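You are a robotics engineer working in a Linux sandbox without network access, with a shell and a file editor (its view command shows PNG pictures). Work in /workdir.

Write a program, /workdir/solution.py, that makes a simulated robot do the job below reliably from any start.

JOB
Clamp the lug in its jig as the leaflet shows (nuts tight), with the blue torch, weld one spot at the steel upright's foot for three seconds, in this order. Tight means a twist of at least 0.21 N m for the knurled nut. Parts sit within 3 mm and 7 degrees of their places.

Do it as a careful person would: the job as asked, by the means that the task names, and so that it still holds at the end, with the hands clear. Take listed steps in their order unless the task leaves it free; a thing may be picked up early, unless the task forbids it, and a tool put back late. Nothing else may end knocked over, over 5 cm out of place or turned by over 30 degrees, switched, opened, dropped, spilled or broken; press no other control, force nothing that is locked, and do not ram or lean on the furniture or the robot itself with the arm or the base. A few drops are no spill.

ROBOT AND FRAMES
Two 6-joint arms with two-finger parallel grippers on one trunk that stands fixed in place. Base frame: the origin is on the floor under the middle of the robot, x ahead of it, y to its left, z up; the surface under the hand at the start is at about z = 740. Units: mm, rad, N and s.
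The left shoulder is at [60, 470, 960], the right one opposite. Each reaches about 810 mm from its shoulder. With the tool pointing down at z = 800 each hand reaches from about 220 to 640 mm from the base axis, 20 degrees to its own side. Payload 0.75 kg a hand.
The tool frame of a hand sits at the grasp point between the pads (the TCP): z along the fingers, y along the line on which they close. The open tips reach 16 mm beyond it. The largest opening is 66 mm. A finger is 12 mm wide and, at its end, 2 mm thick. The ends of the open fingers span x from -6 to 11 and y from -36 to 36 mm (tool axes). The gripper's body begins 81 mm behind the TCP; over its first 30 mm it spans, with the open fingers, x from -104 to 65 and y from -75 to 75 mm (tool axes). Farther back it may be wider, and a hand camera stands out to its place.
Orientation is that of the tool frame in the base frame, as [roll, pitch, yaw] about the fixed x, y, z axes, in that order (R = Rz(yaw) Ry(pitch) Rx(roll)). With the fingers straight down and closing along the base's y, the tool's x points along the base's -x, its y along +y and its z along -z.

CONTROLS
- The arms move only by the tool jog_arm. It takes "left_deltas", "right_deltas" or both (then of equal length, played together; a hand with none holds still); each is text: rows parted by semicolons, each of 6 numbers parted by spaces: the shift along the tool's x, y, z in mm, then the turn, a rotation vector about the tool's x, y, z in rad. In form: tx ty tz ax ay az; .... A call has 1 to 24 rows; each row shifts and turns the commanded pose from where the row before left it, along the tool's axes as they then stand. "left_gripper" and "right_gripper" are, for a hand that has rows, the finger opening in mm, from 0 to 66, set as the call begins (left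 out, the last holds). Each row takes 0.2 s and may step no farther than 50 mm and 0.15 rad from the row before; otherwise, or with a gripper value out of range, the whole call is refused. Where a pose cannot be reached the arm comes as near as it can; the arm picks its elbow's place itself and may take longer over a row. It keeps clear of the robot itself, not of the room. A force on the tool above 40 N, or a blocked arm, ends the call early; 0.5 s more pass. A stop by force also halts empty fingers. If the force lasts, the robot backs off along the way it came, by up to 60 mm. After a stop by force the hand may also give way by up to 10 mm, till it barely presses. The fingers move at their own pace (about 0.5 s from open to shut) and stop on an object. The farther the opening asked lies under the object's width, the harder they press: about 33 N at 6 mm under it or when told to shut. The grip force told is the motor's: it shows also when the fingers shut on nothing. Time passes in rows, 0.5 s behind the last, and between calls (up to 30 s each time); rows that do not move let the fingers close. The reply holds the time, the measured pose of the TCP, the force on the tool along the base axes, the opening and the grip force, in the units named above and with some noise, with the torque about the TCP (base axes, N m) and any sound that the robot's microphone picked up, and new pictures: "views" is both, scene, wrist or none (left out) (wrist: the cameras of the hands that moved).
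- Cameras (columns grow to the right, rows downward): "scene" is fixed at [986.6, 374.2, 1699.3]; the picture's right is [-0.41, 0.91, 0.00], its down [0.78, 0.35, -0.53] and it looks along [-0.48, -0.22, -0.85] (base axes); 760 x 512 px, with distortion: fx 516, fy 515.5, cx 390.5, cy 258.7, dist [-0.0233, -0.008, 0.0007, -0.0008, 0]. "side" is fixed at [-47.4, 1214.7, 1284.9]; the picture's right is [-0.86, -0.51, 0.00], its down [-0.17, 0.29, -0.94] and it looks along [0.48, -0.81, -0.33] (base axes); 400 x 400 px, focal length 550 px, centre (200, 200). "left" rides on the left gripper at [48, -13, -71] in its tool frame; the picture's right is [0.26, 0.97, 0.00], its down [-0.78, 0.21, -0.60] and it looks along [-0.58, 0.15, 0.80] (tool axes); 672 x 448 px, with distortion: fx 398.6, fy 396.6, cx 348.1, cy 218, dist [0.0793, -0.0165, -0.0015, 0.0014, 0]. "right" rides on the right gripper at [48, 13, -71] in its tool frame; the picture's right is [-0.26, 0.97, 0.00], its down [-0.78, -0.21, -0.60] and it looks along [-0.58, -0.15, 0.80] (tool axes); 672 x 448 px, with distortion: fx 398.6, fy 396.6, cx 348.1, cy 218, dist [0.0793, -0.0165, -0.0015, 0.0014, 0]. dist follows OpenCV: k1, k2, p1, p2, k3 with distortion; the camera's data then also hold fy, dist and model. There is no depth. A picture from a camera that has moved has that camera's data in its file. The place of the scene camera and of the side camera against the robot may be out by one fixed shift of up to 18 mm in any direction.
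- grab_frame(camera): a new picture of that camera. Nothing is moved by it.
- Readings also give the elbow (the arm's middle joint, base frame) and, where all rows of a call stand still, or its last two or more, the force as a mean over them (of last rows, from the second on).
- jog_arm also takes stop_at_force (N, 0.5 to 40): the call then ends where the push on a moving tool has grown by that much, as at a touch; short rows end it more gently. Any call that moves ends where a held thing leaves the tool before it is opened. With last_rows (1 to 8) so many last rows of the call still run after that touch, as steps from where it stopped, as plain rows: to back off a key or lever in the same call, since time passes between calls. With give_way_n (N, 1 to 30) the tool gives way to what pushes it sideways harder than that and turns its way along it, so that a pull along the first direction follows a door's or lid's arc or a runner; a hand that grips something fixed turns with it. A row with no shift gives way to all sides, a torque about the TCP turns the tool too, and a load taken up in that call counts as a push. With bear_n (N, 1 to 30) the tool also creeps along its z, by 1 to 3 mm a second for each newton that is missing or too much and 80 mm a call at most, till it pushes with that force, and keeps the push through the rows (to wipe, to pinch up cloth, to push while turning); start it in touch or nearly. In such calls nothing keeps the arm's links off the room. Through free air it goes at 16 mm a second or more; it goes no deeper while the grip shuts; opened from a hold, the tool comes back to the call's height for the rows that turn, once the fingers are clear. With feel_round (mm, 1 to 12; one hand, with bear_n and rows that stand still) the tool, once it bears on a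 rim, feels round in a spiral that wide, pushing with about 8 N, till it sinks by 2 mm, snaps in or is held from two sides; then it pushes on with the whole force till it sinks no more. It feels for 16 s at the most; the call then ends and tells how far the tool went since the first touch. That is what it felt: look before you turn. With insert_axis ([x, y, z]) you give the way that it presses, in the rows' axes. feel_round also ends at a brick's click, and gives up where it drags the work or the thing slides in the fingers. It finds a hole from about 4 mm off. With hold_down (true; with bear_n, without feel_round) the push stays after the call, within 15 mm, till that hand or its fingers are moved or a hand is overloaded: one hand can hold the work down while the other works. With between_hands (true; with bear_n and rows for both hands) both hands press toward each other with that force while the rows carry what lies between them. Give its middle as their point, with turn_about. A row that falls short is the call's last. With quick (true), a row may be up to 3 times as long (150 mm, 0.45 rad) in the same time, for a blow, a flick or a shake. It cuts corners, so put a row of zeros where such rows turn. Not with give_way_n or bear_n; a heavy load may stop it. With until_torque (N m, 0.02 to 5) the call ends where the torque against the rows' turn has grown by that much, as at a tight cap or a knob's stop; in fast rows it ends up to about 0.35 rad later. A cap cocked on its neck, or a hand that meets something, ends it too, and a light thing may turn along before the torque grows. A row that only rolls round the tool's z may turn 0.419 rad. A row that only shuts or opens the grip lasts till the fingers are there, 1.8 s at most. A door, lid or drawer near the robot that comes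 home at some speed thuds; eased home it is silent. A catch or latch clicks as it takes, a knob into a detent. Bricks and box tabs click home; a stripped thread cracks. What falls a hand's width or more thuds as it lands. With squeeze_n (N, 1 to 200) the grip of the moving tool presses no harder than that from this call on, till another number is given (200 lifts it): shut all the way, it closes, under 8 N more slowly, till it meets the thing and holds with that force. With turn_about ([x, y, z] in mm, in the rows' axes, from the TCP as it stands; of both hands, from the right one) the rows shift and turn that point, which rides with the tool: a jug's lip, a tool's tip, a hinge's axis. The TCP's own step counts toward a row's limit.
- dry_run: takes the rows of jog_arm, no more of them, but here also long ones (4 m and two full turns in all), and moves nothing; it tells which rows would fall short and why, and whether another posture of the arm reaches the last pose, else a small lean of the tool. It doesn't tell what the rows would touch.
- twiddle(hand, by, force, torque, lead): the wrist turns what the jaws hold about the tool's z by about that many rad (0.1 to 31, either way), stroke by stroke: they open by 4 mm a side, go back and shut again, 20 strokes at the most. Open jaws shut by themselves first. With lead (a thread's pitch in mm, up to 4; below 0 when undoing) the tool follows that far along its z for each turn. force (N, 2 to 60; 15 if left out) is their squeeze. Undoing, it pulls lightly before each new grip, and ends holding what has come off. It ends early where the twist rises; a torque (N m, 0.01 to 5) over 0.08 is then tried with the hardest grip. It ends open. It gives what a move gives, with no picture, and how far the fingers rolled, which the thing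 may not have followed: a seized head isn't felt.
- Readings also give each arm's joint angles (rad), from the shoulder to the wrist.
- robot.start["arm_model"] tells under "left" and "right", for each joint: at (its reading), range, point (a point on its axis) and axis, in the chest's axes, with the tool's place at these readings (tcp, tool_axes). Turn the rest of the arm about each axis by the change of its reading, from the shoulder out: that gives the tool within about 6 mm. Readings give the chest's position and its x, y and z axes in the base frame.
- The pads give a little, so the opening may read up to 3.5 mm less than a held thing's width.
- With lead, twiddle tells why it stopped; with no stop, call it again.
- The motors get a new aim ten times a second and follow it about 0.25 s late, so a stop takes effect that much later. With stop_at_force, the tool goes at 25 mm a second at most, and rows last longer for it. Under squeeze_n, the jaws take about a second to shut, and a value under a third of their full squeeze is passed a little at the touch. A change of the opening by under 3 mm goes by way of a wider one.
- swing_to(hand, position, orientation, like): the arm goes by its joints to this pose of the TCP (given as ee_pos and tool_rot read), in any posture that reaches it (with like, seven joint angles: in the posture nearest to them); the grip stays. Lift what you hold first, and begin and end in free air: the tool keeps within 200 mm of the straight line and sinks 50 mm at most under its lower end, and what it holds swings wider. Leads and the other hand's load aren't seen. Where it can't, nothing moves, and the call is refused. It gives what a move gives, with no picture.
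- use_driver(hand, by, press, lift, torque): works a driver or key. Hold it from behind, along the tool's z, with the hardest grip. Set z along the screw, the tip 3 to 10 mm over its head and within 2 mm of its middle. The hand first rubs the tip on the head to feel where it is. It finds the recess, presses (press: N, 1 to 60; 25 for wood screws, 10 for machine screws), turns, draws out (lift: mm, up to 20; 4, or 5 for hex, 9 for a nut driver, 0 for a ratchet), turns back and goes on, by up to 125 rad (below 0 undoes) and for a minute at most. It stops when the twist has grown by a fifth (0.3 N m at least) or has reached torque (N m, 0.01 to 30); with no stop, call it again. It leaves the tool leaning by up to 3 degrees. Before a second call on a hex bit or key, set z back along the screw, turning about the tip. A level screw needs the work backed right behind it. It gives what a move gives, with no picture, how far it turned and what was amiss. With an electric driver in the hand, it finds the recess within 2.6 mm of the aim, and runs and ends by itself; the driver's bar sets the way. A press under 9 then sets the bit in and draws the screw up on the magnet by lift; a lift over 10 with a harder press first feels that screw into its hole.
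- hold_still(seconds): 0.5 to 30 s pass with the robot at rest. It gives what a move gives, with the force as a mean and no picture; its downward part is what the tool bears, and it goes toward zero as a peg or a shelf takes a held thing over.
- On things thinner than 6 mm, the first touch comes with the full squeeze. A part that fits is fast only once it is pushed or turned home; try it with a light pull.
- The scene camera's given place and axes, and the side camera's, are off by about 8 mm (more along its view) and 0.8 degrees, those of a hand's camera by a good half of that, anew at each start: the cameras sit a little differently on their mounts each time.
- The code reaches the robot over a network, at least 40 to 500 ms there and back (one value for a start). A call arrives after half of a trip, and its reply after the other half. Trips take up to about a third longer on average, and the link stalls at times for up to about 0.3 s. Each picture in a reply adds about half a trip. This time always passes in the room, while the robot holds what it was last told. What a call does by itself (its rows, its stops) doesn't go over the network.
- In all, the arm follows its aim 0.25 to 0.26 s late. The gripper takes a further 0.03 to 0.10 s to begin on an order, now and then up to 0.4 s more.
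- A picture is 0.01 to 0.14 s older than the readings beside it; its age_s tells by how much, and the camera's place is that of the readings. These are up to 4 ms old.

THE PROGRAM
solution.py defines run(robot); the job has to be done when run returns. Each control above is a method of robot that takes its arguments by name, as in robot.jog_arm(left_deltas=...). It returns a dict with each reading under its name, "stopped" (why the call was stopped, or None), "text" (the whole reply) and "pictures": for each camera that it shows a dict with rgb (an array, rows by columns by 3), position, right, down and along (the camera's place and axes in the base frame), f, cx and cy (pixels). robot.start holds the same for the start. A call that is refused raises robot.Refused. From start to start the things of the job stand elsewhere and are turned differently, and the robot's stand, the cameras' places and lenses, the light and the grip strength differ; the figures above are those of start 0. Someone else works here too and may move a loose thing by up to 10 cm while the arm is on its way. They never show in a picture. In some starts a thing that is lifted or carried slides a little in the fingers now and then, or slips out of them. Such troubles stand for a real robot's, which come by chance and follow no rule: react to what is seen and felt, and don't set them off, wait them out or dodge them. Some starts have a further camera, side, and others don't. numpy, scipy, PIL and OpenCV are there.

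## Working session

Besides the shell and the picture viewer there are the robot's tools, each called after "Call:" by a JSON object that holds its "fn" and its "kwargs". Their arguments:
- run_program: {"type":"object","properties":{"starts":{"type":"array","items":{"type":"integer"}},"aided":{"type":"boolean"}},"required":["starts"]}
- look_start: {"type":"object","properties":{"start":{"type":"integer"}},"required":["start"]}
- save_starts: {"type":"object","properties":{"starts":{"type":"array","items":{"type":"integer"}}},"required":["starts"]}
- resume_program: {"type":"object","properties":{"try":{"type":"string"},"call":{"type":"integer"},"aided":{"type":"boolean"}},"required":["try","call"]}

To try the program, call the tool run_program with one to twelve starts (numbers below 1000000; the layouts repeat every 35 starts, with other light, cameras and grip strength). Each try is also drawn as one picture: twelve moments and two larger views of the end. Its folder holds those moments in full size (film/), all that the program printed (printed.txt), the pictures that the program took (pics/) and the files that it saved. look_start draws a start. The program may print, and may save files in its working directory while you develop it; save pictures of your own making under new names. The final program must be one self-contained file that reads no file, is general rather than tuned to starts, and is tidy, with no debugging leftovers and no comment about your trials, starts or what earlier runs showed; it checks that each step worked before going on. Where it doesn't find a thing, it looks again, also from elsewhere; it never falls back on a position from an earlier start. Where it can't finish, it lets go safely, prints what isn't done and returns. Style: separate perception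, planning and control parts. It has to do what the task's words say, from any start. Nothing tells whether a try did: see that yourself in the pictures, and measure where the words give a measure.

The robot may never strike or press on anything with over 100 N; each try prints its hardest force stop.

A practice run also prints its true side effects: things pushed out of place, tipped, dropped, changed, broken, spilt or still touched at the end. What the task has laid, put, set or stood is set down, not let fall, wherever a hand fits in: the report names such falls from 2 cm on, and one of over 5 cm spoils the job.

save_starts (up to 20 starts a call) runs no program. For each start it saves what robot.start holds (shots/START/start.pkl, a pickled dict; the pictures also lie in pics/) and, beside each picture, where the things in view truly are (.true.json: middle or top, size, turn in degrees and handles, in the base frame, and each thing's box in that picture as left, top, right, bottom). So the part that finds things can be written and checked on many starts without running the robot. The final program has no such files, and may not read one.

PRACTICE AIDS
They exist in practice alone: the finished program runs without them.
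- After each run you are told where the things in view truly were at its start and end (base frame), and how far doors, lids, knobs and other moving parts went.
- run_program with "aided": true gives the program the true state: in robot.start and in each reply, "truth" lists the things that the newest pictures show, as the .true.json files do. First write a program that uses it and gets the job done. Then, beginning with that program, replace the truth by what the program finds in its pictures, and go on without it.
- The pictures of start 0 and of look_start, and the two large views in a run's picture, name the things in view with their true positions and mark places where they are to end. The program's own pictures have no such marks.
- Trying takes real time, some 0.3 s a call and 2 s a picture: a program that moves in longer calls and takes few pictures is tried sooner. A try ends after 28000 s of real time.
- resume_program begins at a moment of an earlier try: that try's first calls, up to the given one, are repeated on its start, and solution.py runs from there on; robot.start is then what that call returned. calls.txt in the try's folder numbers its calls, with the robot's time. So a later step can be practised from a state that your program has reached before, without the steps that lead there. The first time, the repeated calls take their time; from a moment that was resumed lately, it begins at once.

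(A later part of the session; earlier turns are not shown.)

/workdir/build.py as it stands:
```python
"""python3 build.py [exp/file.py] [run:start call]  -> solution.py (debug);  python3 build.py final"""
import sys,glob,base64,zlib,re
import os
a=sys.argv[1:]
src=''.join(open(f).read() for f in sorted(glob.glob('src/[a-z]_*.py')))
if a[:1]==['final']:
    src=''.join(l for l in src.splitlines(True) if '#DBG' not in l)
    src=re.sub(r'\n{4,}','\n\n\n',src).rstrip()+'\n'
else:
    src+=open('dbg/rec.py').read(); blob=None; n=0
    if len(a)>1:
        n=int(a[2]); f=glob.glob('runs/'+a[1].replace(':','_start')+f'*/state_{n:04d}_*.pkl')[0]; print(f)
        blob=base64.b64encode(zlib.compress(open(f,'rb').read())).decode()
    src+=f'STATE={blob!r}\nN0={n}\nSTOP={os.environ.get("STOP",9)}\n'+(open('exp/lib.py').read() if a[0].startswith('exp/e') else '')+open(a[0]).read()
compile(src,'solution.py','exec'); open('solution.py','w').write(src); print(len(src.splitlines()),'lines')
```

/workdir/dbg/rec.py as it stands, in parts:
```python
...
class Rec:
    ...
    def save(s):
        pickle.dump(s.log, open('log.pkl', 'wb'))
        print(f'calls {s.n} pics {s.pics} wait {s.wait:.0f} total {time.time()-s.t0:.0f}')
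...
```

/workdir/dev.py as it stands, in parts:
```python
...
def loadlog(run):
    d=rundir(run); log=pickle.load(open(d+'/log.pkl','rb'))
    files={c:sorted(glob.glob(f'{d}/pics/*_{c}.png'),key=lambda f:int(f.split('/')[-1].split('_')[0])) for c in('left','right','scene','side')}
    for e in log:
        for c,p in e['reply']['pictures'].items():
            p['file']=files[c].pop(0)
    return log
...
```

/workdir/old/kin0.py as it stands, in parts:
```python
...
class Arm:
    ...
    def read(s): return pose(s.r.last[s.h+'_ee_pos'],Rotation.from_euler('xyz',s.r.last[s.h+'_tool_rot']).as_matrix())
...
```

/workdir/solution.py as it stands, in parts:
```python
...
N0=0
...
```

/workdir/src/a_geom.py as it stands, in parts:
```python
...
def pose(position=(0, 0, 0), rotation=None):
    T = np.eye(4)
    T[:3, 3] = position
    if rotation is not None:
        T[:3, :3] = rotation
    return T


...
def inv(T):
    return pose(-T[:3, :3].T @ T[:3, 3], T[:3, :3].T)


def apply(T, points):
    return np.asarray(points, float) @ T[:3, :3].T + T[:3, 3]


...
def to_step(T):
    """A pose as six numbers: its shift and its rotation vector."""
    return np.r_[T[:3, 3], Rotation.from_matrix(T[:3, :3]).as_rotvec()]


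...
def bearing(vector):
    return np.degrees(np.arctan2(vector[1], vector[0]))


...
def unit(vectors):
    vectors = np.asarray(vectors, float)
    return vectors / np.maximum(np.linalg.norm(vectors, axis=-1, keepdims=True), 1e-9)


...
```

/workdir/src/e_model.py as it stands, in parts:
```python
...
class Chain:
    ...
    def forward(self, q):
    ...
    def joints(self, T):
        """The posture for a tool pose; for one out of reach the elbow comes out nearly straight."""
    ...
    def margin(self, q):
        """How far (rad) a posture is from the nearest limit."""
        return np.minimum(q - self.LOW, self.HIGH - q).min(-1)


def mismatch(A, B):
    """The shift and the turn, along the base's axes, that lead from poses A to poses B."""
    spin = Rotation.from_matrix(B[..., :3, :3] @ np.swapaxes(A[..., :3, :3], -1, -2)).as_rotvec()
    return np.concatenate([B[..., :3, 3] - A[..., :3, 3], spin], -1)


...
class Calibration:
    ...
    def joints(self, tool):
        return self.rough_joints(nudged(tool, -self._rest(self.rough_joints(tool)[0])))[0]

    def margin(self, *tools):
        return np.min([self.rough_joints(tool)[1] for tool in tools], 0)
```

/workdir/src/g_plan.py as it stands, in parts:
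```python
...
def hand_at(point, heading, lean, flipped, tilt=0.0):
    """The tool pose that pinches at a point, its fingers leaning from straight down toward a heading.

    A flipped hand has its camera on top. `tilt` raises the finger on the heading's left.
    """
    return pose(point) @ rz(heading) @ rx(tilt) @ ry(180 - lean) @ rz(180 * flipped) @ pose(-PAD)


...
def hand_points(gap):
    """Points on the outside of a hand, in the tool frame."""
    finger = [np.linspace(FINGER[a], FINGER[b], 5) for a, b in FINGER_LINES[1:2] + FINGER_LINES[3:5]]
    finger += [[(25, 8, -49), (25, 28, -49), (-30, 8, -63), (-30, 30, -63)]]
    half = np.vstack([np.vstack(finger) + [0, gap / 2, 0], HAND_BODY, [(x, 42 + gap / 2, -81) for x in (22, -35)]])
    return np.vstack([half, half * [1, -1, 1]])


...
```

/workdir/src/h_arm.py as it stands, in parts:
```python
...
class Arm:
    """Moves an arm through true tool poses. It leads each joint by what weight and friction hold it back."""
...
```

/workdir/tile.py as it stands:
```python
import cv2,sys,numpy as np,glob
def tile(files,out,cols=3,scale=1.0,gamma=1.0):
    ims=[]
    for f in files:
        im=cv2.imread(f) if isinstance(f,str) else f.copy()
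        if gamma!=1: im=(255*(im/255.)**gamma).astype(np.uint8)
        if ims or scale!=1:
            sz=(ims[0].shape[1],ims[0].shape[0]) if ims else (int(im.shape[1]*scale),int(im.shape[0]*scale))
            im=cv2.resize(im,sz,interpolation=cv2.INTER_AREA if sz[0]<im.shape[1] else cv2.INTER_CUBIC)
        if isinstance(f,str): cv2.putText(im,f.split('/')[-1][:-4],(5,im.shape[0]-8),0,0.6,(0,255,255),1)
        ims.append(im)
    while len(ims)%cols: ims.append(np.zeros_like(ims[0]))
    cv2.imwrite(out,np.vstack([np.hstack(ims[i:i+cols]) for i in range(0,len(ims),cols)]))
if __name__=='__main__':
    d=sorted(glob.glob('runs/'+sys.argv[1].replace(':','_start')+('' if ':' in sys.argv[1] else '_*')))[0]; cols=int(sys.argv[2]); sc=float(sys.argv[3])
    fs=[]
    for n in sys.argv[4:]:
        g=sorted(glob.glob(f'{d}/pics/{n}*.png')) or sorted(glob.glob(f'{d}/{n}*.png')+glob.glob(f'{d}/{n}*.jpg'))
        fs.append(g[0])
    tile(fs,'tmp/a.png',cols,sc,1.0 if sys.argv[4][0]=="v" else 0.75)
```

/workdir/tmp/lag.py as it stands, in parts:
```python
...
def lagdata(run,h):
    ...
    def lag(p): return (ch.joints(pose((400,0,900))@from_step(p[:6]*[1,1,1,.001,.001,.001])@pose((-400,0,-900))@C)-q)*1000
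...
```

```bash
cd /workdir; cat > tmp/x.py <<'E'
exec(open('tmp/lag.py').read())
D=lagdata('018:0','left'); ch=CAL['left'].chain
np.set_printoptions(formatter={'float':lambda v:'%6.1f'%v})
def eu(T): 
    e=Rotation.from_matrix(T[:3,:3]).as_euler('xyz'); return e*1000
for d in D[2:14]+D[-28:]: print(d['n'],d['C'][:3,3],eu(d['C']),'  ',d['T'][:3,3],eu(d['T']))
E
python3 - < tmp/x.py
```

```text
3 [ 559.8  178.2  999.3] [-3072.1  318.0 -2853.9]    [ 559.1  178.1  992.2] [-3086.0  309.0 -2861.0]
4 [ 559.6  178.4  999.3] [-3072.1  318.0 -2853.9]    [ 558.8  178.3  990.8] [-3087.0  307.0 -2861.0]
5 [ 559.4  178.6  999.3] [-3072.1  318.0 -2853.9]    [ 558.7  178.3  990.6] [-3087.0  307.0 -2861.0]
6 [ 559.1  178.7  999.3] [-3072.1  318.0 -2853.9]    [ 557.9  178.9  985.8] [-3094.0  302.0 -2864.0]
7 [ 558.9  178.9  999.3] [-3072.1  318.0 -2853.9]    [ 557.9  178.9  985.6] [-3094.0  302.0 -2862.0]
8 [ 558.6  179.1  999.3] [-3072.1  318.0 -2853.9]    [ 557.9  178.9  985.6] [-3094.0  302.0 -2862.0]
9 [ 558.4  179.2  999.3] [-3072.1  318.0 -2853.9]    [ 557.8  179.0  985.5] [-3094.0  302.0 -2862.0]
10 [ 558.1  179.4  999.3] [-3072.1  318.0 -2853.9]    [ 557.2  179.3  984.3] [-3096.0  298.0 -2862.0]
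11 [ 557.9  179.6  999.3] [-3072.1  318.0 -2853.9]    [ 556.7  179.8  981.7] [-3099.0  297.0 -2864.0]
12 [ 557.6  179.7  999.3] [-3072.1  318.0 -2853.9]    [ 556.7  179.8  981.7] [-3099.0  297.0 -2864.0]
13 [ 557.4  179.9  999.3] [-3072.1  318.0 -2853.9]    [ 556.7  179.9  981.7] [-3099.0  297.0 -2864.0]
14 [ 557.1  180.1  999.3] [-3072.1  318.0 -2853.9]    [ 556.6  179.9  980.8] [-3101.0  295.0 -2864.0]
31 [ 557.0  180.6  999.3] [-3075.6  318.4 -2856.3]    [ 555.9  180.4  980.2] [-3103.0  295.0 -2864.0]
32 [ 556.9  181.2  999.2] [-3079.2  318.8 -2858.8]    [ 555.4  180.9  979.4] [-3105.0  293.0 -2866.0]
33 [ 556.8  181.7  999.2] [-3082.8  319.2 -2861.3]    [ 554.7  182.4  978.9] [-3114.0  292.0 -2866.0]
34 [ 556.7  182.3  999.2] [-3086.3  319.6 -2863.7]    [ 556.2  181.5  983.5] [-3108.0  299.0 -2871.0]
35 [ 556.6  182.8  999.2] [-3089.9  319.9 -2866.2]    [ 555.8  182.3  983.0] [-3114.0  298.0 -2871.0]
36 [ 556.5  183.4  999.2] [-3093.5  320.3 -2868.7]    [ 554.6  183.0  981.9] [-3119.0  293.0 -2876.0]
37 [ 556.4  183.9  999.2] [-3097.0  320.6 -2871.1]    [ 555.4  183.5  982.6] [-3122.0  297.0 -2878.0]
38 [ 556.3  184.5  999.2] [-3100.6  320.9 -2873.6]    [ 555.8  184.3  982.8] [-3124.0  300.0 -2878.0]
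39 [ 556.4  183.9  999.2] [-3097.0  320.6 -2871.1]    [ 555.7  183.3  983.0] [-3119.0  298.0 -2878.0]
40 [ 556.5  183.4  999.2] [-3093.5  320.3 -2868.7]    [ 555.2  182.9  982.8] [-3117.0  297.0 -2877.0]
41 [ 556.6  182.8  999.2] [-3089.9  319.9 -2866.2]    [ 554.5  183.4  982.8] [-3121.0  293.0 -2876.0]
42 [ 556.7  182.3  999.2] [-3086.3  319.6 -2863.7]    [ 555.2  182.0  983.2] [-3114.0  295.0 -2876.0]
43 [ 556.8  181.7  999.2] [-3082.8  319.2 -2861.3]    [ 555.7  180.9  981.9] [-3107.0  295.0 -2871.0]
44 [ 556.9  181.2  999.2] [-3079.2  318.8 -2858.8]    [ 555.8  180.9  981.3] [-3105.0  297.0 -2868.0]
45 [ 557.0  180.6  999.3] [-3075.6  318.4 -2856.3]    [ 554.9  181.0  981.4] [-3105.0  291.0 -2868.0]
46 [ 557.1  180.1  999.3] [-3072.1  318.0 -2853.9]    [ 556.0  179.9  982.0] [-3098.0  296.0 -2867.0]
47 [ 557.0  180.6  999.3] [-3075.6  318.4 -2856.3]    [ 556.4  179.7  981.7] [-3098.0  296.0 -2867.0]
48 [ 556.9  181.2  999.2] [-3079.2  318.8 -2858.8]    [ 554.5  181.3  981.3] [-3108.0  289.0 -2868.0]
49 [ 556.8  181.7  999.2] [-3082.8  319.2 -2861.3]    [ 554.5  181.4  981.4] [-3108.0  289.0 -2868.0]
50 [ 556.7  182.3  999.2] [-3086.3  319.6 -2863.7]    [ 554.5  181.4  981.5] [-3108.0  289.0 -2868.0]
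51 [ 556.6  182.8  999.2] [-3089.9  319.9 -2866.2]    [ 554.2  183.3  982.7] [-3117.0  292.0 -2868.0]
52 [ 556.5  183.4  999.2] [-3093.5  320.3 -2868.7]    [ 555.2  182.9  983.0] [-3116.0  299.0 -2871.0]
53 [ 556.6  182.8  999.2] [-3089.9  319.9 -2866.2]    [ 555.2  183.0  983.0] [-3116.0  299.0 -2871.0]
54 [ 556.7  182.3  999.2] [-3086.3  319.6 -2863.7]    [ 554.8  183.2  983.0] [-3117.0  297.0 -2871.0]
55 [ 556.8  181.7  999.2] [-3082.8  319.2 -2861.3]    [ 555.8  182.2  983.0] [-3110.0  299.0 -2871.0]
56 [ 556.9  181.2  999.2] [-3079.2  318.8 -2858.8]    [ 555.2  182.2  983.0] [-3112.0  295.0 -2871.0]
57 [ 557.0  180.6  999.3] [-3075.6  318.4 -2856.3]    [ 555.8  181.1  983.0] [-3105.0  299.0 -2869.0]
58 [ 557.1  180.1  999.3] [-3072.1  318.0 -2853.9]    [ 556.6  180.3  983.1] [-3099.0  299.0 -2864.0]
```

```bash
cd /workdir; ./pr 017:0 160 276 | grep -E '^[0-9]+ clamp' | sed 's/slip.*TRUE/TRUE/' | awk '$5<20.5'; ./pr 017:0 234 240 | grep watch; python3 tile.py 017:0 2 1 v0236a v0236b
```

```text
236 watch left moved [-0.11 -0.16 0.07 0.05 0.03 0.02] [0.76 270, 0.76 791, 0.69 302] F [1.9 -2.4 12.1]
236 watch right moved [0.18 -0.39 0.61 -0.02 0.07 0.08] [0.81 245, 0.84 489, 0.76 58] F [-2.3 -4.1 -0.2]
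239 watch left moved [-0.36 0.11 0.11 0.06 0.01 0.03] [0.77 270, 0.77 790, 0.70 303] F [0.6 -0.7 12.8]
239 watch right moved [0.11 -0.4 0.55 -0.01 0.06 0.07] [0.82 244, 0.84 485, 0.75 57] F [-2.3 -4.1 -0.2]
```

View /workdir/tmp/a.png

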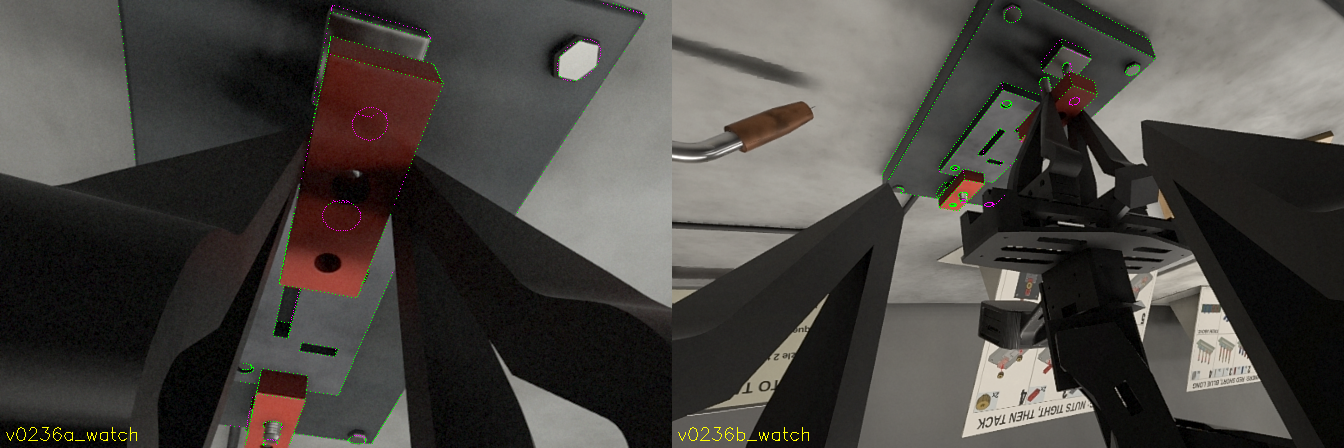

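```bash
cd /workdir; ./pr 017:14 | grep -E 'MOVE'; ./pr 017:3 | grep -E 'STROKES|stroke|STOP|ADRIFT' | tail -48 | sed 's/TRUE.*\] /T /' | cut -c1-150 | awk 'NR<26 || NR%3==0'; ./pr 017:2 | grep -E 'STROKES|stroke|STOP|ADRIFT' | tail -12 | cut -c1-170;  ./pr 017:10 436 | head -4; python3 tile.py 017:10 2 1 v0439a v0439b
```

```text
32 MOVE plate left final 0.53 head 0 lean 46 camz 0.7
82 MOVE clamp left [-86. 110. 0. 0. 0. 180.] 0.85 head 10 lean 20 camz 0.3
88 MOVE clamp left [-42. 130. 0. 0. 0. 180.] 0.85 head 10 lean 20 camz 0.3
105 MOVE clamp left [-130. 150. 0. 0. 0. 80.] 0.85 head -110 lean 38 camz 0.6
123 MOVE clamp left [-130. 150. 0. 0. 0. 40.] 0.85 head 30 lean 38 camz 0.6
141 MOVE clamp left [-130. 150. 0. 0. 0. 60.] 0.85 head -110 lean 38 camz 0.6
161 MOVE clamp left [-130. 150. 0. 0. 0. 40.] 0.85 head 30 lean 38 camz 0.6
179 MOVE clamp left [-130. 150. 0. 0. 0. 60.] 0.85 head -110 lean 38 camz 0.6
199 MOVE clamp left [-130. 150. 0. 0. 0. 40.] 0.85 head 30 lean 38 camz 0.6
420 stroke left 0.09 twist 0.35 gap 29.2 [-6.2 -7.8 2.] err [-0.67 -0.35 0.02 -0.3 0.46 0.52] T -30.0 0
423 stroke left 0.08 twist 0.33 gap 29.0 [-4.9 -6.2 2.8] err [0.74 -0.16 0.3 -0.08 -0.07 0.67] T -31.0 0
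426 stroke left 0.03 twist 0.42 gap 29.2 [-5.3 -8.8 1.5] err [1.33 -0.25 0.13 -0.01 -0.19 0.23] T -31.0 0
429 stroke left 0.13 twist 0.38 gap 29.0 [-6. -7.5 0.9] err [0.25 -0.27 -0.05 -0.22 0.23 0.3] T -31.0 0
433 stroke left 0.05 twist 0.31 gap 29.2 [-7.2 -9.5 1.] err [-0.49 -0.15 -0.95 -0.19 0.04 0.31] T -32.0 0
437 stroke left 0.02 twist 0.38 gap 29.0 [-5.3 -7.6 1.7] err [-0.21 -0.23 -0.73 -0.36 0.05 0.35] T -32.0 0
441 stroke left 0.04 twist 0.40 gap 29.0 [-6.3 -8.7 1.5] err [-0.48 -0.15 -1.23 -0.1 0.1 0.44] T -32.0 0
444 stroke left 0.08 twist 0.33 gap 29.0 [-3. -6. 0.8] err [0.62 -0.25 -0.6 -0.31 -0.07 0.55] T -33.0 0
447 stroke left 0.07 twist 0.44 gap 29.0 [-4.4 -8.6 1.6] err [0.77 -0.3 -0.5 -0.08 0.22 0.57] T -33.0 0
450 stroke left 0.09 twist 0.46 gap 29.0 [-6.1 -7.9 0.6] err [0.36 -0.12 -1.25 -0.53 0. 0.32] T -34.0 0
453 stroke left 0.02 twist 0.40 gap 29.0 [-5.8 -8. 1.1] err [1.94 0.15 -0.2 -0.27 0.07 0.16] T -34.0 0
459 stroke left -0.02 twist 0.41 gap 29.0 [-5.6 -8.3 -1.3] err [-2.38 -0.3 -4.04 -0.1 0.31 0.36] T -34.0 0
463 stroke left 0.07 twist 0.25 gap 29.0 [-1. -5. 0.7] err [1.33 -0.18 0.46 -0.07 -0.36 0.02] T -34.0 0
466 stroke left 0.12 twist 0.35 gap 29.0 [-1.9 -3.1 -0.5] err [1.41 -0.24 0.03 0.08 -0.07 0.19] T -35.0 0
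469 stroke left 0.07 twist 0.45 gap 29.0 [-6.2 -9.8 2.4] err [1.98 -0.12 -0.25 -0.19 -0.17 -0.02] T -35.0 0
522 STROKES right 26 head 126 lean 0 camz -0.0 head -24 lean 0 camz -0.0
532 stroke left 5.65 twist 0.13 gap 28.5 [3.4 5.6 -1.3] err [0.18 -0.34 0.38 0.09 -0.16 0.01] T 136.0 0
540 stroke left 6.00 twist 0.16 gap 28.5 [6.8 7.6 0.5] err [0.26 -0.23 0.76 0.03 0.01 0.88] T -14.0 0
547 stroke left 4.81 twist 0.13 gap 28.5 [5.1 9.4 -0.6] err [0.76 -0.75 0.13 -0.05 -0.09 0.41] T -164.0 0
554 stroke left 4.47 twist 0.10 gap 28.5 [-2.9 -4.3 -5.1] err [0.66 -0.74 3.79 -0.17 -0.04 -0.08] T 46.0 0
559 stroke left 3.32 twist 0.11 gap 28.5 [4.5 6.3 -0.4] err [0.12 -0.55 1.22 -0.05 -0.09 0.46] T -104.0 0
564 stroke left 3.38 twist 0.11 gap 28.5 [4.5 7.1 0.4] err [0.4 -0.44 0.63 -0.26 0. 0.3] T 107.0 0
569 stroke left 2.55 twist 0.07 gap 28.5 [-2.8 -2.1 -2.] err [0.86 -0.76 0.96 0.03 -0.25 0.69] T -67.0 0
574 stroke left 2.42 twist 0.12 gap 28.5 [3.7 4.9 0.3] err [0.1 -0.05 0.24 -0.11 0.06 0.3] T 166.0 0
579 stroke left 1.31 twist 0.14 gap 28.5 [5.1 7. -1.3] err [1.21 -0.52 0.52 -0.21 -0.02 0.29] T -8.0 0
590 stroke left 1.52 twist 0.13 gap 28.5 [1.6 2.8 0.7] err [0.28 -0.39 1.54 -0.07 0.24 0.7] T 76.0 0
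602 stroke left 0.10 twist -0.10 gap 0.0 [14.1 17.5 -6.2] err [18.45 11.14 3.15 1.98 -5.98 53.49] T -95.0 0
616 stroke left -0.61 twist 0.38 gap 28.5 [0.9 2.2 -1.] err [0.3 -0.42 -0.37 -0.02 -0.1 1.24] T -97.0 0
630 STOP right stopped in row 5 (right hand): the held thing left the tool; the commanded pose is now the measured one []
641 STOP right stopped in row 5 (right hand): the held thing left the tool; the commanded pose is now the measured one []
647 stroke left -0.84 twist -0.07 gap 0.0 [0.9 1.8 -0.9] err [20.59 9.11 4.26 2.14 -4.36 41.3] T -101.0 0
656 STOP right stopped in row 24 (right hand): the held thing left the tool; the commanded pose is now the measured one []
662 stroke left -0.61 twist -0.09 gap 0.0 [-2.9 -3.6 0.7] err [19.75 7.54 5.64 1.35 -4.04 46.62] T -103.0 0
353 stroke left 1.20 twist 0.08 gap 28.5 [-9.6 -10. 0.5] err [-0.58 0.03 -0.13 -0.2 0.26 0.51] TRUE [73. 0. 50.] -24.0 0
358 stroke left 1.24 twist 0.07 gap 28.8 [-4.1 -4.7 1.1] err [-0.9 -0.08 0.03 -0. 0.14 0.83] TRUE [73. 0. 49.] -169.0 0
363 stroke left -0.06 twist 0.38 gap 28.5 [-8.1 -8.7 0.2] err [0.91 -0.88 1.42 -0.42 0.12 1.18] TRUE [73. 0. 49.] 51.0 0
370 STOP right stopped in row 24 (right hand): the force on the tool passed its limit at 40 N (the readings are from after the stop); the commanded pose is now the measur
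371 stroke left -0.45 twist 0.06 gap 0.0 [7.2 6.3 -1.5] err [-23.99 0.49 -3.23 -1.38 3.79 19.28] TRUE [73. 0. 49.] 28.0 0
376 STOP right stopped in row 22 (right hand): the force on the tool passed its limit at 40 N (the readings are from after the stop); the commanded pose is now the measur
377 stroke left -0.47 twist -0.02 gap 0.0 [6. 5.7 -0.5] err [-21.89 -4.72 -1.32 -1.14 4.42 41.66] TRUE [73. 0. 49.] 26.0 0
382 STOP right stopped in row 19 (right hand): the force on the tool passed its limit at 42 N (the readings are from after the stop); the commanded pose is now the measur
383 stroke left -0.25 twist -0.00 gap 0.0 [0.8 0.4 -0.3] err [-19.58 -10.19 0.3 -0.71 5.49 61.56] TRUE [73. 0. 49.] 26.0 0
384 STOP right stopped in row 5 (right hand): the force on the tool passed its limit at 42 N (the readings are from after the stop); the commanded pose is now the measure
 self.stroke(arm, nut, grasps[::-1], opening=opening_for(NUT))
 File "solution.py", line 1681, in stroke
438 watch right moved [0.01 0.01 -0.03 0.35 -0.15 0.08] [0.89 151, 0.71 456, 0.41 150] F [-0.9 -1.7 0.9]
438 watch left moved [1. 1.14 0.65 -0.33 0.26 -0.25] [0.81 202, 0.78 619, 0.40 67] F [-1.4 4. 1.6]
438 nut [-73.39 -2.83 69.2 -1.09 -1.51 -104.99] slip [-2.11 0.23 0.52 0.55 -1.4 0.27] TRUE [-74. -3. 83.] 23.0 46
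Traceback (most recent call last):Traceback (most recent call last):
  File "/workdir/tile.py", line 19, in <module>
    fs.append(g[0])
              ~^^^
IndexError: list index out of range
```

View /workdir/tmp/a.png

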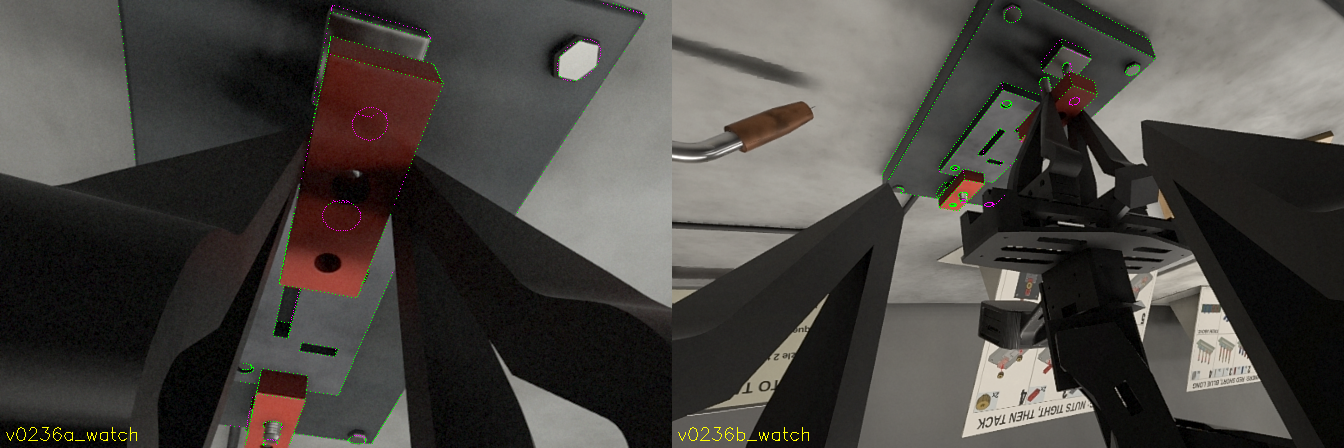

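```bash
cd /workdir; cat > tmp/x.py <<'E'
from al import *
ch=CAL['right'].chain
for run in('017:3','017:2','017:10'):
    L=loadlog(run); rows=[]; print(run)
    for e in L:
        r=e['reply']
        if e['name']=='jog_arm' and 'right_gripper' in e['args'] and len(e['args']['right_deltas'].split(';'))in(5,18,17,19) and 'ctl' in e and e['args']['right_gripper'] in(0,43.5):
            T=pose(r['right_ee_pos'],Rotation.from_euler('xyz',r['right_tool_rot']).as_matrix()); q=ch.joints(T)
            Jm=np.array([mismatch(T,ch.forward(q+d))/1e-5 for d in np.eye(6)*1e-5]); tau=Jm@np.r_[np.array(r['right_force'])/1000,r['right_moment']]
            rows.append((e['n'],e['args']['right_gripper']==0,tau[5],r['right_finger_force'],round(np.degrees(np.arccos(-T[2,2])))))
    print(' '.join('%d:%.0f'%(n,t*100) for n,c,t,f,l in rows if c)); print('back',' '.join('%.0f'%(t*100) for n,c,t,f,l in rows if not c)); print(max(r[3] for r in rows),{r[4] for r in rows})
E
python3 - < tmp/x.py; ./pr 017:3 | grep -E 'STROKES|stroke' | sed -n 1,30p | awk '{print $1,$4,$6,$(NF-1)}' | tr '\n' ';'; ./pr 017:10 405 438 | grep -E 'MOVE|grip|nut'; ls runs/017_start10/v04[23]*
```

```text
017:3
316:3 322:-4 328:-10 332:6 335:-1 338:4 341:-11 347:-2 352:2 358:9 362:15 365:9 368:-0 371:-2 377:-6 383:5 386:4 390:-1 393:13 396:1 399:1 405:-7 411:-13 414:-11 417:-17 420:-17 423:-17 426:-26 429:-27 433:-20 437:-19 441:-24 444:-29 447:-25 450:-29 453:-34 459:-22 463:-21 466:-31 469:-24 532:-11 540:-14 547:-11 554:-11 559:-9 564:-9 569:-7 574:-10 579:-10 585:-7 590:-12 596:-34 616:-36 636:-28
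back 12 2 3 5 2 -3 2 4 5 1 3 8 4 -0 2 3 4 5 1 3 4 2 7 8 3 6 2 3 2 4 2 7 4 4 1 0 4 1 0 7 4 3 8 3 6 7 7 8 6 4 5 8 6 5 7
25.6 {2, 3, 37, 38, 39, 40, 41}
017:2

back 3 -1
0.2 {10, 30}
017:10
317:-0 323:-11 329:-8 333:-5 336:1 339:4 342:2 345:-0 348:-7 351:15 354:4 357:5 360:6 363:-8 366:3 369:1 372:2 375:8 378:20 381:10 384:7 387:3 390:5 393:-28 396:-19 399:-25 402:-27 405:-27 408:-36
back 9 -2 6 8 4 5 8 7 5 5 1 4 6 4 6 6 8 3 3 4 4 4 5 2 6 6 1 3 6 1 7 -8
33.8 {33, 34, 39, 40, 42}
306 15 84 camz;316 6.52 0.17 33.0;322 6.25 0.19 -46.0;328 5.92 0.08 136.0;332 5.62 0.15 136.0;335 5.31 0.18 51.0;338 5.03 0.13 -35.0;341 4.77 0.17 159.0;347 4.43 0.19 159.0;352 4.14 0.17 75.0;358 3.90 0.14 -104.0;362 3.54 0.13 -104.0;365 3.27 0.17 167.0;368 2.90 0.14 -9.0;371 2.59 0.16 -9.0;377 2.40 0.17 -95.0;383 2.12 0.10 178.0;386 1.74 0.15 2.0;390 1.47 0.17 2.0;393 1.14 0.14 -83.0;396 0.87 0.18 105.0;399 0.61 0.13 105.0;405 0.23 0.24 17.0;411 0.12 0.21 -24.0;414 0.10 0.30 -30.0;417 0.06 0.31 -30.0;420 0.09 0.35 -30.0;423 0.08 0.33 -31.0;426 0.03 0.42 -31.0;429 0.13 0.38 -31.0;407 nut [72.95 -0.36 39.95 -0.71 0.55 -0.] slip [0. 0. 0. 0. 0. 0.] TRUE [73. 0. 49.] 30.0 0
== checkpoint nut call 411 t=801
411 MOVE nut right final 1.0 head 30 lean 30 camz 0.5
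413 locate nut [-152.17 -326.67 -1.48 0.02 -0.03 0.] moved [-0.02 0.62 0.2 0. -0.04 0.] 0.74 95 0.74 95 TRUE [-154. -325. 9.] 144.0 0
415 locate nut [-152.41 -326.5 -1.91 0.02 -0.08 0.] moved [-0.24 0.17 -0.43 -0. -0.05 0.] 0.69 134 0.69 134 TRUE [-154. -325. 9.] 144.0 0
419 gripped 28.9 [-0.23 -0.09 -0.01 -0.08 0.11 0.17]
422 LOST the nut is not where it was expected
424 locate nut [-160.09 -329.97 0.01 -0.02 0.04 -0.] moved [-0.22 -0.01 0.01 -0.02 0.04 -0.] 0.68 55 0.68 55 TRUE [-160. -328. 13.] 128.0 45
424 MOVE nut right final 1.0 head 115 lean 30 camz 0.5
426 locate nut [-159.9 -329.16 1.09 -0.08 0.03 -0.] moved [0.19 0.81 1.08 -0.06 -0.01 -0.] 0.50 98 0.50 98 TRUE [-160. -328. 13.] 128.0 45
428 locate nut [-160.46 -329.63 -0.25 -0.04 0.11 -0.] moved [-0.57 -0.47 -1.33 0.04 0.09 -0.] 0.47 134 0.47 134 TRUE [-160. -328. 13.] 128.0 45
432 gripped 30.2 [-0.38 -0.41 -1.1 -0.34 -0.07 -0.25]
438 nut [-73.39 -2.83 69.2 -1.09 -1.51 -104.99] slip [-2.11 0.23 0.52 0.55 -1.4 0.27] TRUE [-74. -3. 83.] 23.0 46
<run_path>.Trouble: the nut does not show in the fingers
runs/017_start10/v0424a_nut.png
runs/017_start10/v0426a_nut.png
runs/017_start10/v0428a_nut.png
runs/017_start10/v0438a_watch.png
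runs/017_start10/v0438b_watch.png
```

```bash
cd /workdir; ls runs/017_start14/v00[23]* | tr '\n' ' '; ls runs/010_start17/*.png runs/010_start17/*.jpg 2>/dev/null | head -20 | tr '\n' ' '; for s in 17 3 2 0 14 10; do ./pr 017:$s | grep -E ' slip ' | sed 's/.*slip \[//; s/\].*//' | awk -v s=$s '{m=0; for(i=1;i<=6;i++){a=$i<0?-$i:$i; if(a>m)m=a}; if(m>3.5) print s,$0}'; done
```

```text
runs/017_start14/v0021a_watch.png runs/017_start14/v0024a_watch.png runs/017_start14/v0026a_watch.png runs/017_start14/v0028a_watch.png runs/017_start14/v0030a_watch.png runs/017_start14/v0032a_board.png runs/017_start14/v0032a_clamp.png runs/017_start14/v0034a_plate.png runs/017_start14/v0036a_plate.png runs/010_start17/film.png runs/010_start17/v0136a_upright.png runs/010_start17/v0138a_upright.png runs/010_start17/v0149a_upright.png runs/010_start17/v0149b_upright.png runs/010_start17/v0152a_upright.png runs/010_start17/v0152b_upright.png runs/010_start17/v0155a_upright.png runs/010_start17/v0155b_upright.png runs/010_start17/v0158a_upright.png runs/010_start17/v0158b_upright.png runs/010_start17/v0161a_upright.png runs/010_start17/v0161b_upright.png runs/010_start17/v0164a_upright.png runs/010_start17/v0164b_upright.png runs/010_start17/v0167a_upright.png runs/010_start17/v0167b_upright.png runs/010_start17/v0171a_upright_seated.png runs/010_start17/v0175a_gusset.png runs/010_start17/v0177a_gusset.png 3 -0.66 0.03 3.92 -0.22 -0.32 -0.14
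0 -6.45 -0.03 -0.96 -0.67 -2. -0.29
10 -0.18 -0.02 5.49 -0.1 -0.97 -0.23
10 1.13 -0.06 1.66 -0.07 -6.38 0.33
```

```bash
cd /workdir; python3 - <<'E'
from tile import tile
tile(['runs/010_start17/v0136a_upright.png','runs/010_start17/v0175a_gusset.png','runs/017_start10/v0424a_nut.png','runs/017_start10/v0428a_nut.png'],'tmp/a.png',2,1.0)
E
```

```text
(no output)
```

View /workdir/tmp/a.png

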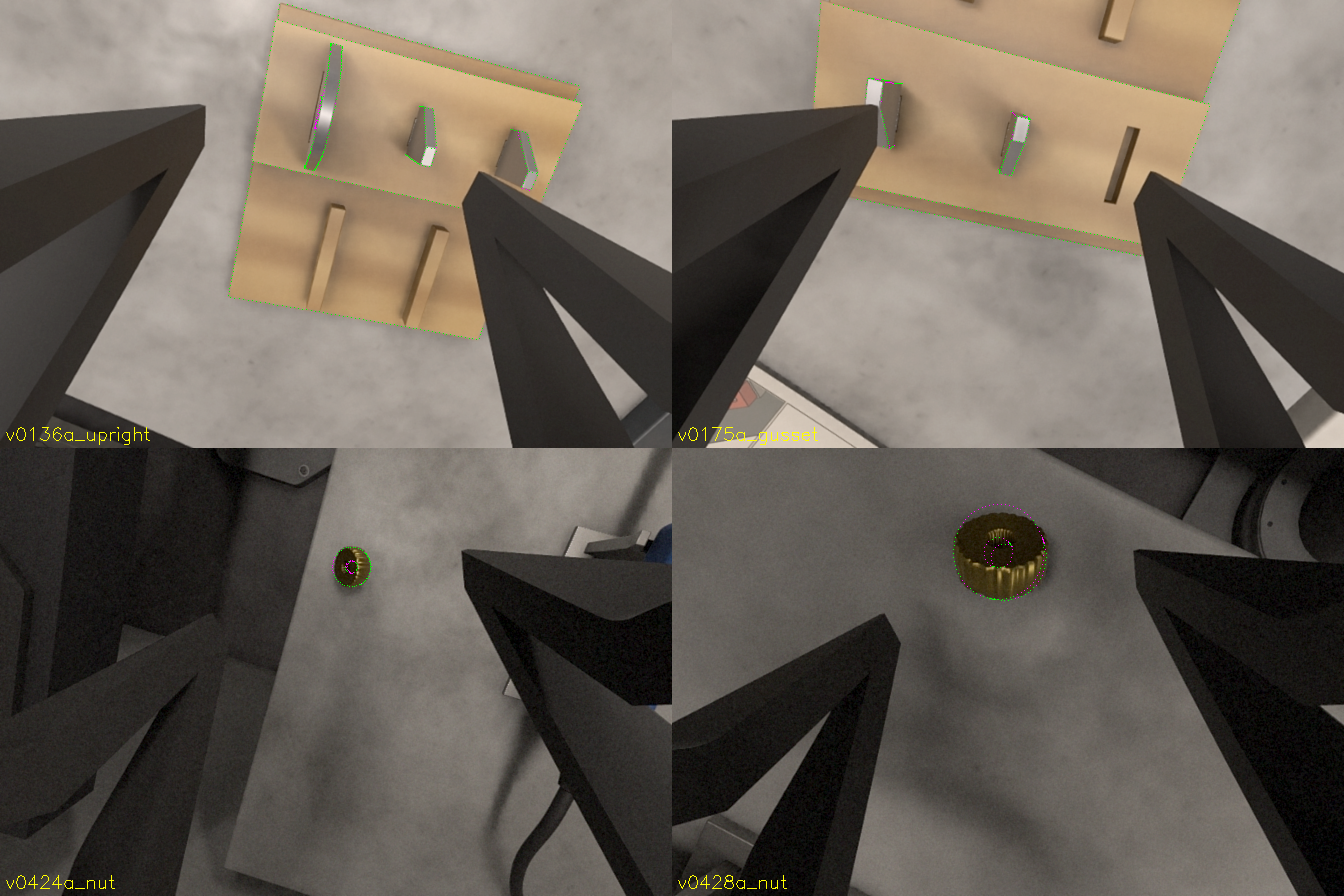

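```bash
cd /workdir; cat > exp/t4.py <<'E'
def run(robot):
    import re
    r=Rec(robot,N0)
    try:
        a=Arm(r,'left'); C=a.chain.forward(a.command)
        def rows(P): return ';'.join(" ".join(f"{v:.6f}" for v in to_step(inv(p) @ q)) for p, q in itertools.pairwise([C]+P))
        for y,z in((0,748),(200,748),(200,830),(200,900),(330,748),(470,748),(470,850),(0,950)):
            out=[]
            for head,lean,fl in((0,0,0),(-90,0,0),(-90,40,1),(-90,40,0),(0,35,0),(-45,35,1)):
                P=[hand_at((x,y,z),head,lean,fl) for x in range(420,189,-10)]
                t=r.dry_run(left_deltas=rows(P))['text']; m=re.findall(r'rows? (\d+)[^:(]*: ([^;]*)',t)
                if not m: out.append('-'); continue
                k=int(m[0][0])-1; p=apply(P[k],hand_points(66)); p=p[p[:,0].argmin()]
                out.append('%d(%.0f,%.0f m%.2f %s)'%(420-10*k,p[0],p[2],a.chain.margin(a.chain.joints(P[k])),m[0][1][-8:]))
            print(y,z,*out)
        print(t)
        for y in(100,470):
          for lean in(40,55,70):
            P=[a.chain.forward(np.array([0,0,1,0,1,0.]))]; d=unit([500,y-470,0]); P=[hand_at(np.array([60,470,748])+d*s,bearing(d),lean,0) for s in range(620,763,6)]
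            t=r.dry_run(left_deltas=rows(P))['text']; m=re.findall(r'rows? (\d+)[^:(]*: ([^;]*)',t)
            k=int(m[0][0])-2 if m else 23; print(y,lean,620+6*k,a.chain.joints(P[k]),m[:1])
    except Exception: traceback.print_exc(file=sys.stdout)
    finally: r.save(); print('\n'*1500+' '*600+'.')
E
python3 build.py exp/t4.py
```

```text
1852 lines
```

Call:
{"fn": "run_program", "kwargs": {"starts": [17], "aided": true}}

```text
start 17: the program ran to its end; ended at 4 s after 55 calls; force stops 0; side effects: none; picture: runs/019_start17/film.png
truly, at the start (base frame, mm): slotted plate middle [457.0, 350.0, 764.0], turned -67.0 degrees; steel upright middle [521.0, 442.0, 785.0], turned 23.0 degrees; gusset middle [545.0, 387.0, 771.0], turned -67.0 degrees; strap clamp middle [310.0, 138.0, 746.0], turned -113.0 degrees; gusset middle [568.0, 332.0, 771.0], turned -67.0 degrees; strap clamp middle [427.0, 191.0, 746.0], turned -99.0 degrees; knurled nut middle [329.0, -168.0, 749.0], turned 115.0 degrees; knurled nut middle [342.0, -290.0, 749.0], turned -162.0 degrees; blue torch middle [465.0, -260.0, 796.0], turned -90.0 degrees; blue torch trigger middle [465.0, -260.0, 835.0], slid to -0.0 (shut 0.0, open 5.0); slotted board middle [503.0, 369.0, 750.0], turned -67.0 degrees
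truly, at the end (base frame, mm): slotted plate middle [457.0, 350.0, 764.0], turned -67.0 degrees; steel upright middle [521.0, 442.0, 785.0], turned 23.0 degrees; gusset middle [545.0, 387.0, 771.0], turned -67.0 degrees; strap clamp middle [310.0, 138.0, 746.0], turned -113.0 degrees; gusset middle [568.0, 332.0, 771.0], turned -67.0 degrees; strap clamp middle [427.0, 191.0, 746.0], turned -99.0 degrees; knurled nut middle [329.0, -168.0, 749.0], turned 115.0 degrees; knurled nut middle [342.0, -290.0, 749.0], turned -162.0 degrees; blue torch middle [465.0, -260.0, 796.0], turned -90.0 degrees; blue torch trigger middle [465.0, -260.0, 835.0], slid to -0.0 (shut 0.0, open 5.0); slotted board middle [503.0, 369.0, 750.0], turned -67.0 degrees
truly, parts that move: blue torch trigger slides from 0 (shut) to 5 (open) mm: -0 at the start, -0 to -0 on the way, -0 at the end
 0.22  3.14] [('1', 'joint 6 at its end (1 is at the shoulder)')]
470 40 722 [0.   1.41 0.48 0.   0.55 0.  ] [('19', 'joint 2 at its end (1 is at the shoulder)')]
470 55 746 [0.   1.43 0.6  0.   0.16 0.  ] [('23', 'joint 2, 4, 6 at its end (1 is at the shoulder)')]
470 70 614 [0.   1.49 0.65 3.14 0.22 3.14] [('1', 'joint 4, 6 at its end (1 is at the shoulder)')]
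calls 55 pics 4 wait 11 total 12




























































































































































































































































































































































































































































































































































































































































































































































































































































































































































































































































































































































































































































































































































































































































































































































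                                                                                                                                                                                                                                                                                                                                                                                                                                                                                                                                                                                                                        .
```

```bash
cd /workdir; grep -v '^ *$' runs/019_start17/printed.txt | cut -c1-420
```

```text
0 748 220(158,843 m0.44 t's body) 240(165,843 m0.41 t's body) 250(175,833 m0.08 t's body) 250(175,809 m0.11 t's body) 280(131,905 m0.41 t's body) 420(284,787 m-0.00 houlder))
200 748 220(158,843 m0.32 t's body) 240(165,843 m0.34 t's body) 250(175,833 m-0.09 t's body) 250(175,809 m-0.08 t's body) 280(131,905 m0.36 t's body) 320(184,787 m-1.19 houlder))
200 830 - 210(135,925 m0.58 t's body) 210(135,915 m0.14 t's body) 210(135,891 m0.15 t's body) - 330(194,869 m-1.24  posture)
200 900 - - - - - 320(184,939 m-0.06 houlder))
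330 748 220(158,843 m0.13 t's body) 240(165,843 m0.15 t's body) 250(175,833 m0.12 t's body) 250(175,809 m-0.05 t's body) 280(131,905 m-0.22 t's body) 310(174,787 m-0.74 t's body)
470 748 220(158,843 m0.00 t's body) 240(165,843 m0.06 t's body) 250(175,833 m0.28 t's body) 250(175,809 m0.06 t's body) 420(271,905 m-1.24  posture) 310(174,787 m0.09 t's body)
470 850 - 210(135,945 m0.07 t's body) 220(145,935 m0.20 t's body) 220(145,911 m0.19 t's body) 260(111,1007 m-0.20 t's body) 240(104,889 m-0.07 t's body)
0 950 420(358,1045 m-0.16 tretched) 420(345,1045 m-0.16 tretched) - - 420(271,1107 m0.54 ther arm) 420(284,989 m0.11 houlder))
left hand would fall short: row 1, 2, 3, 4, 5, 6, 7, 8, 9, 10, 11, 12, 13, 14, 15, 16, 17, 18, 19, 20, 21, 22, 23, 24 (row 1: joint 6 at its end (1 is at the shoulder); short by 20.0 mm and 0.209 rad; another posture of the arm reaches the last pose)
100 40 722 [-0.64  1.41  0.48 -0.    0.55  0.  ] [('19', 'joint 2 at its end (1 is at the shoulder)')]
100 55 746 [-0.64  1.43  0.6  -0.    0.16  0.  ] [('23', 'joint 2, 4, 6 at its end (1 is at the shoulder)')]
100 70 614 [-0.64  1.49  0.65 -3.14  0.22  3.14] [('1', 'joint 6 at its end (1 is at the shoulder)')]
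470 40 722 [0.   1.41 0.48 0.   0.55 0.  ] [('19', 'joint 2 at its end (1 is at the shoulder)')]
470 55 746 [0.   1.43 0.6  0.   0.16 0.  ] [('23', 'joint 2, 4, 6 at its end (1 is at the shoulder)')]
470 70 614 [0.   1.49 0.65 3.14 0.22 3.14] [('1', 'joint 4, 6 at its end (1 is at the shoulder)')]
calls 55 pics 4 wait 11 total 12
                                                                                                                                                                                                                                                                                                                                                                                                                                    
```

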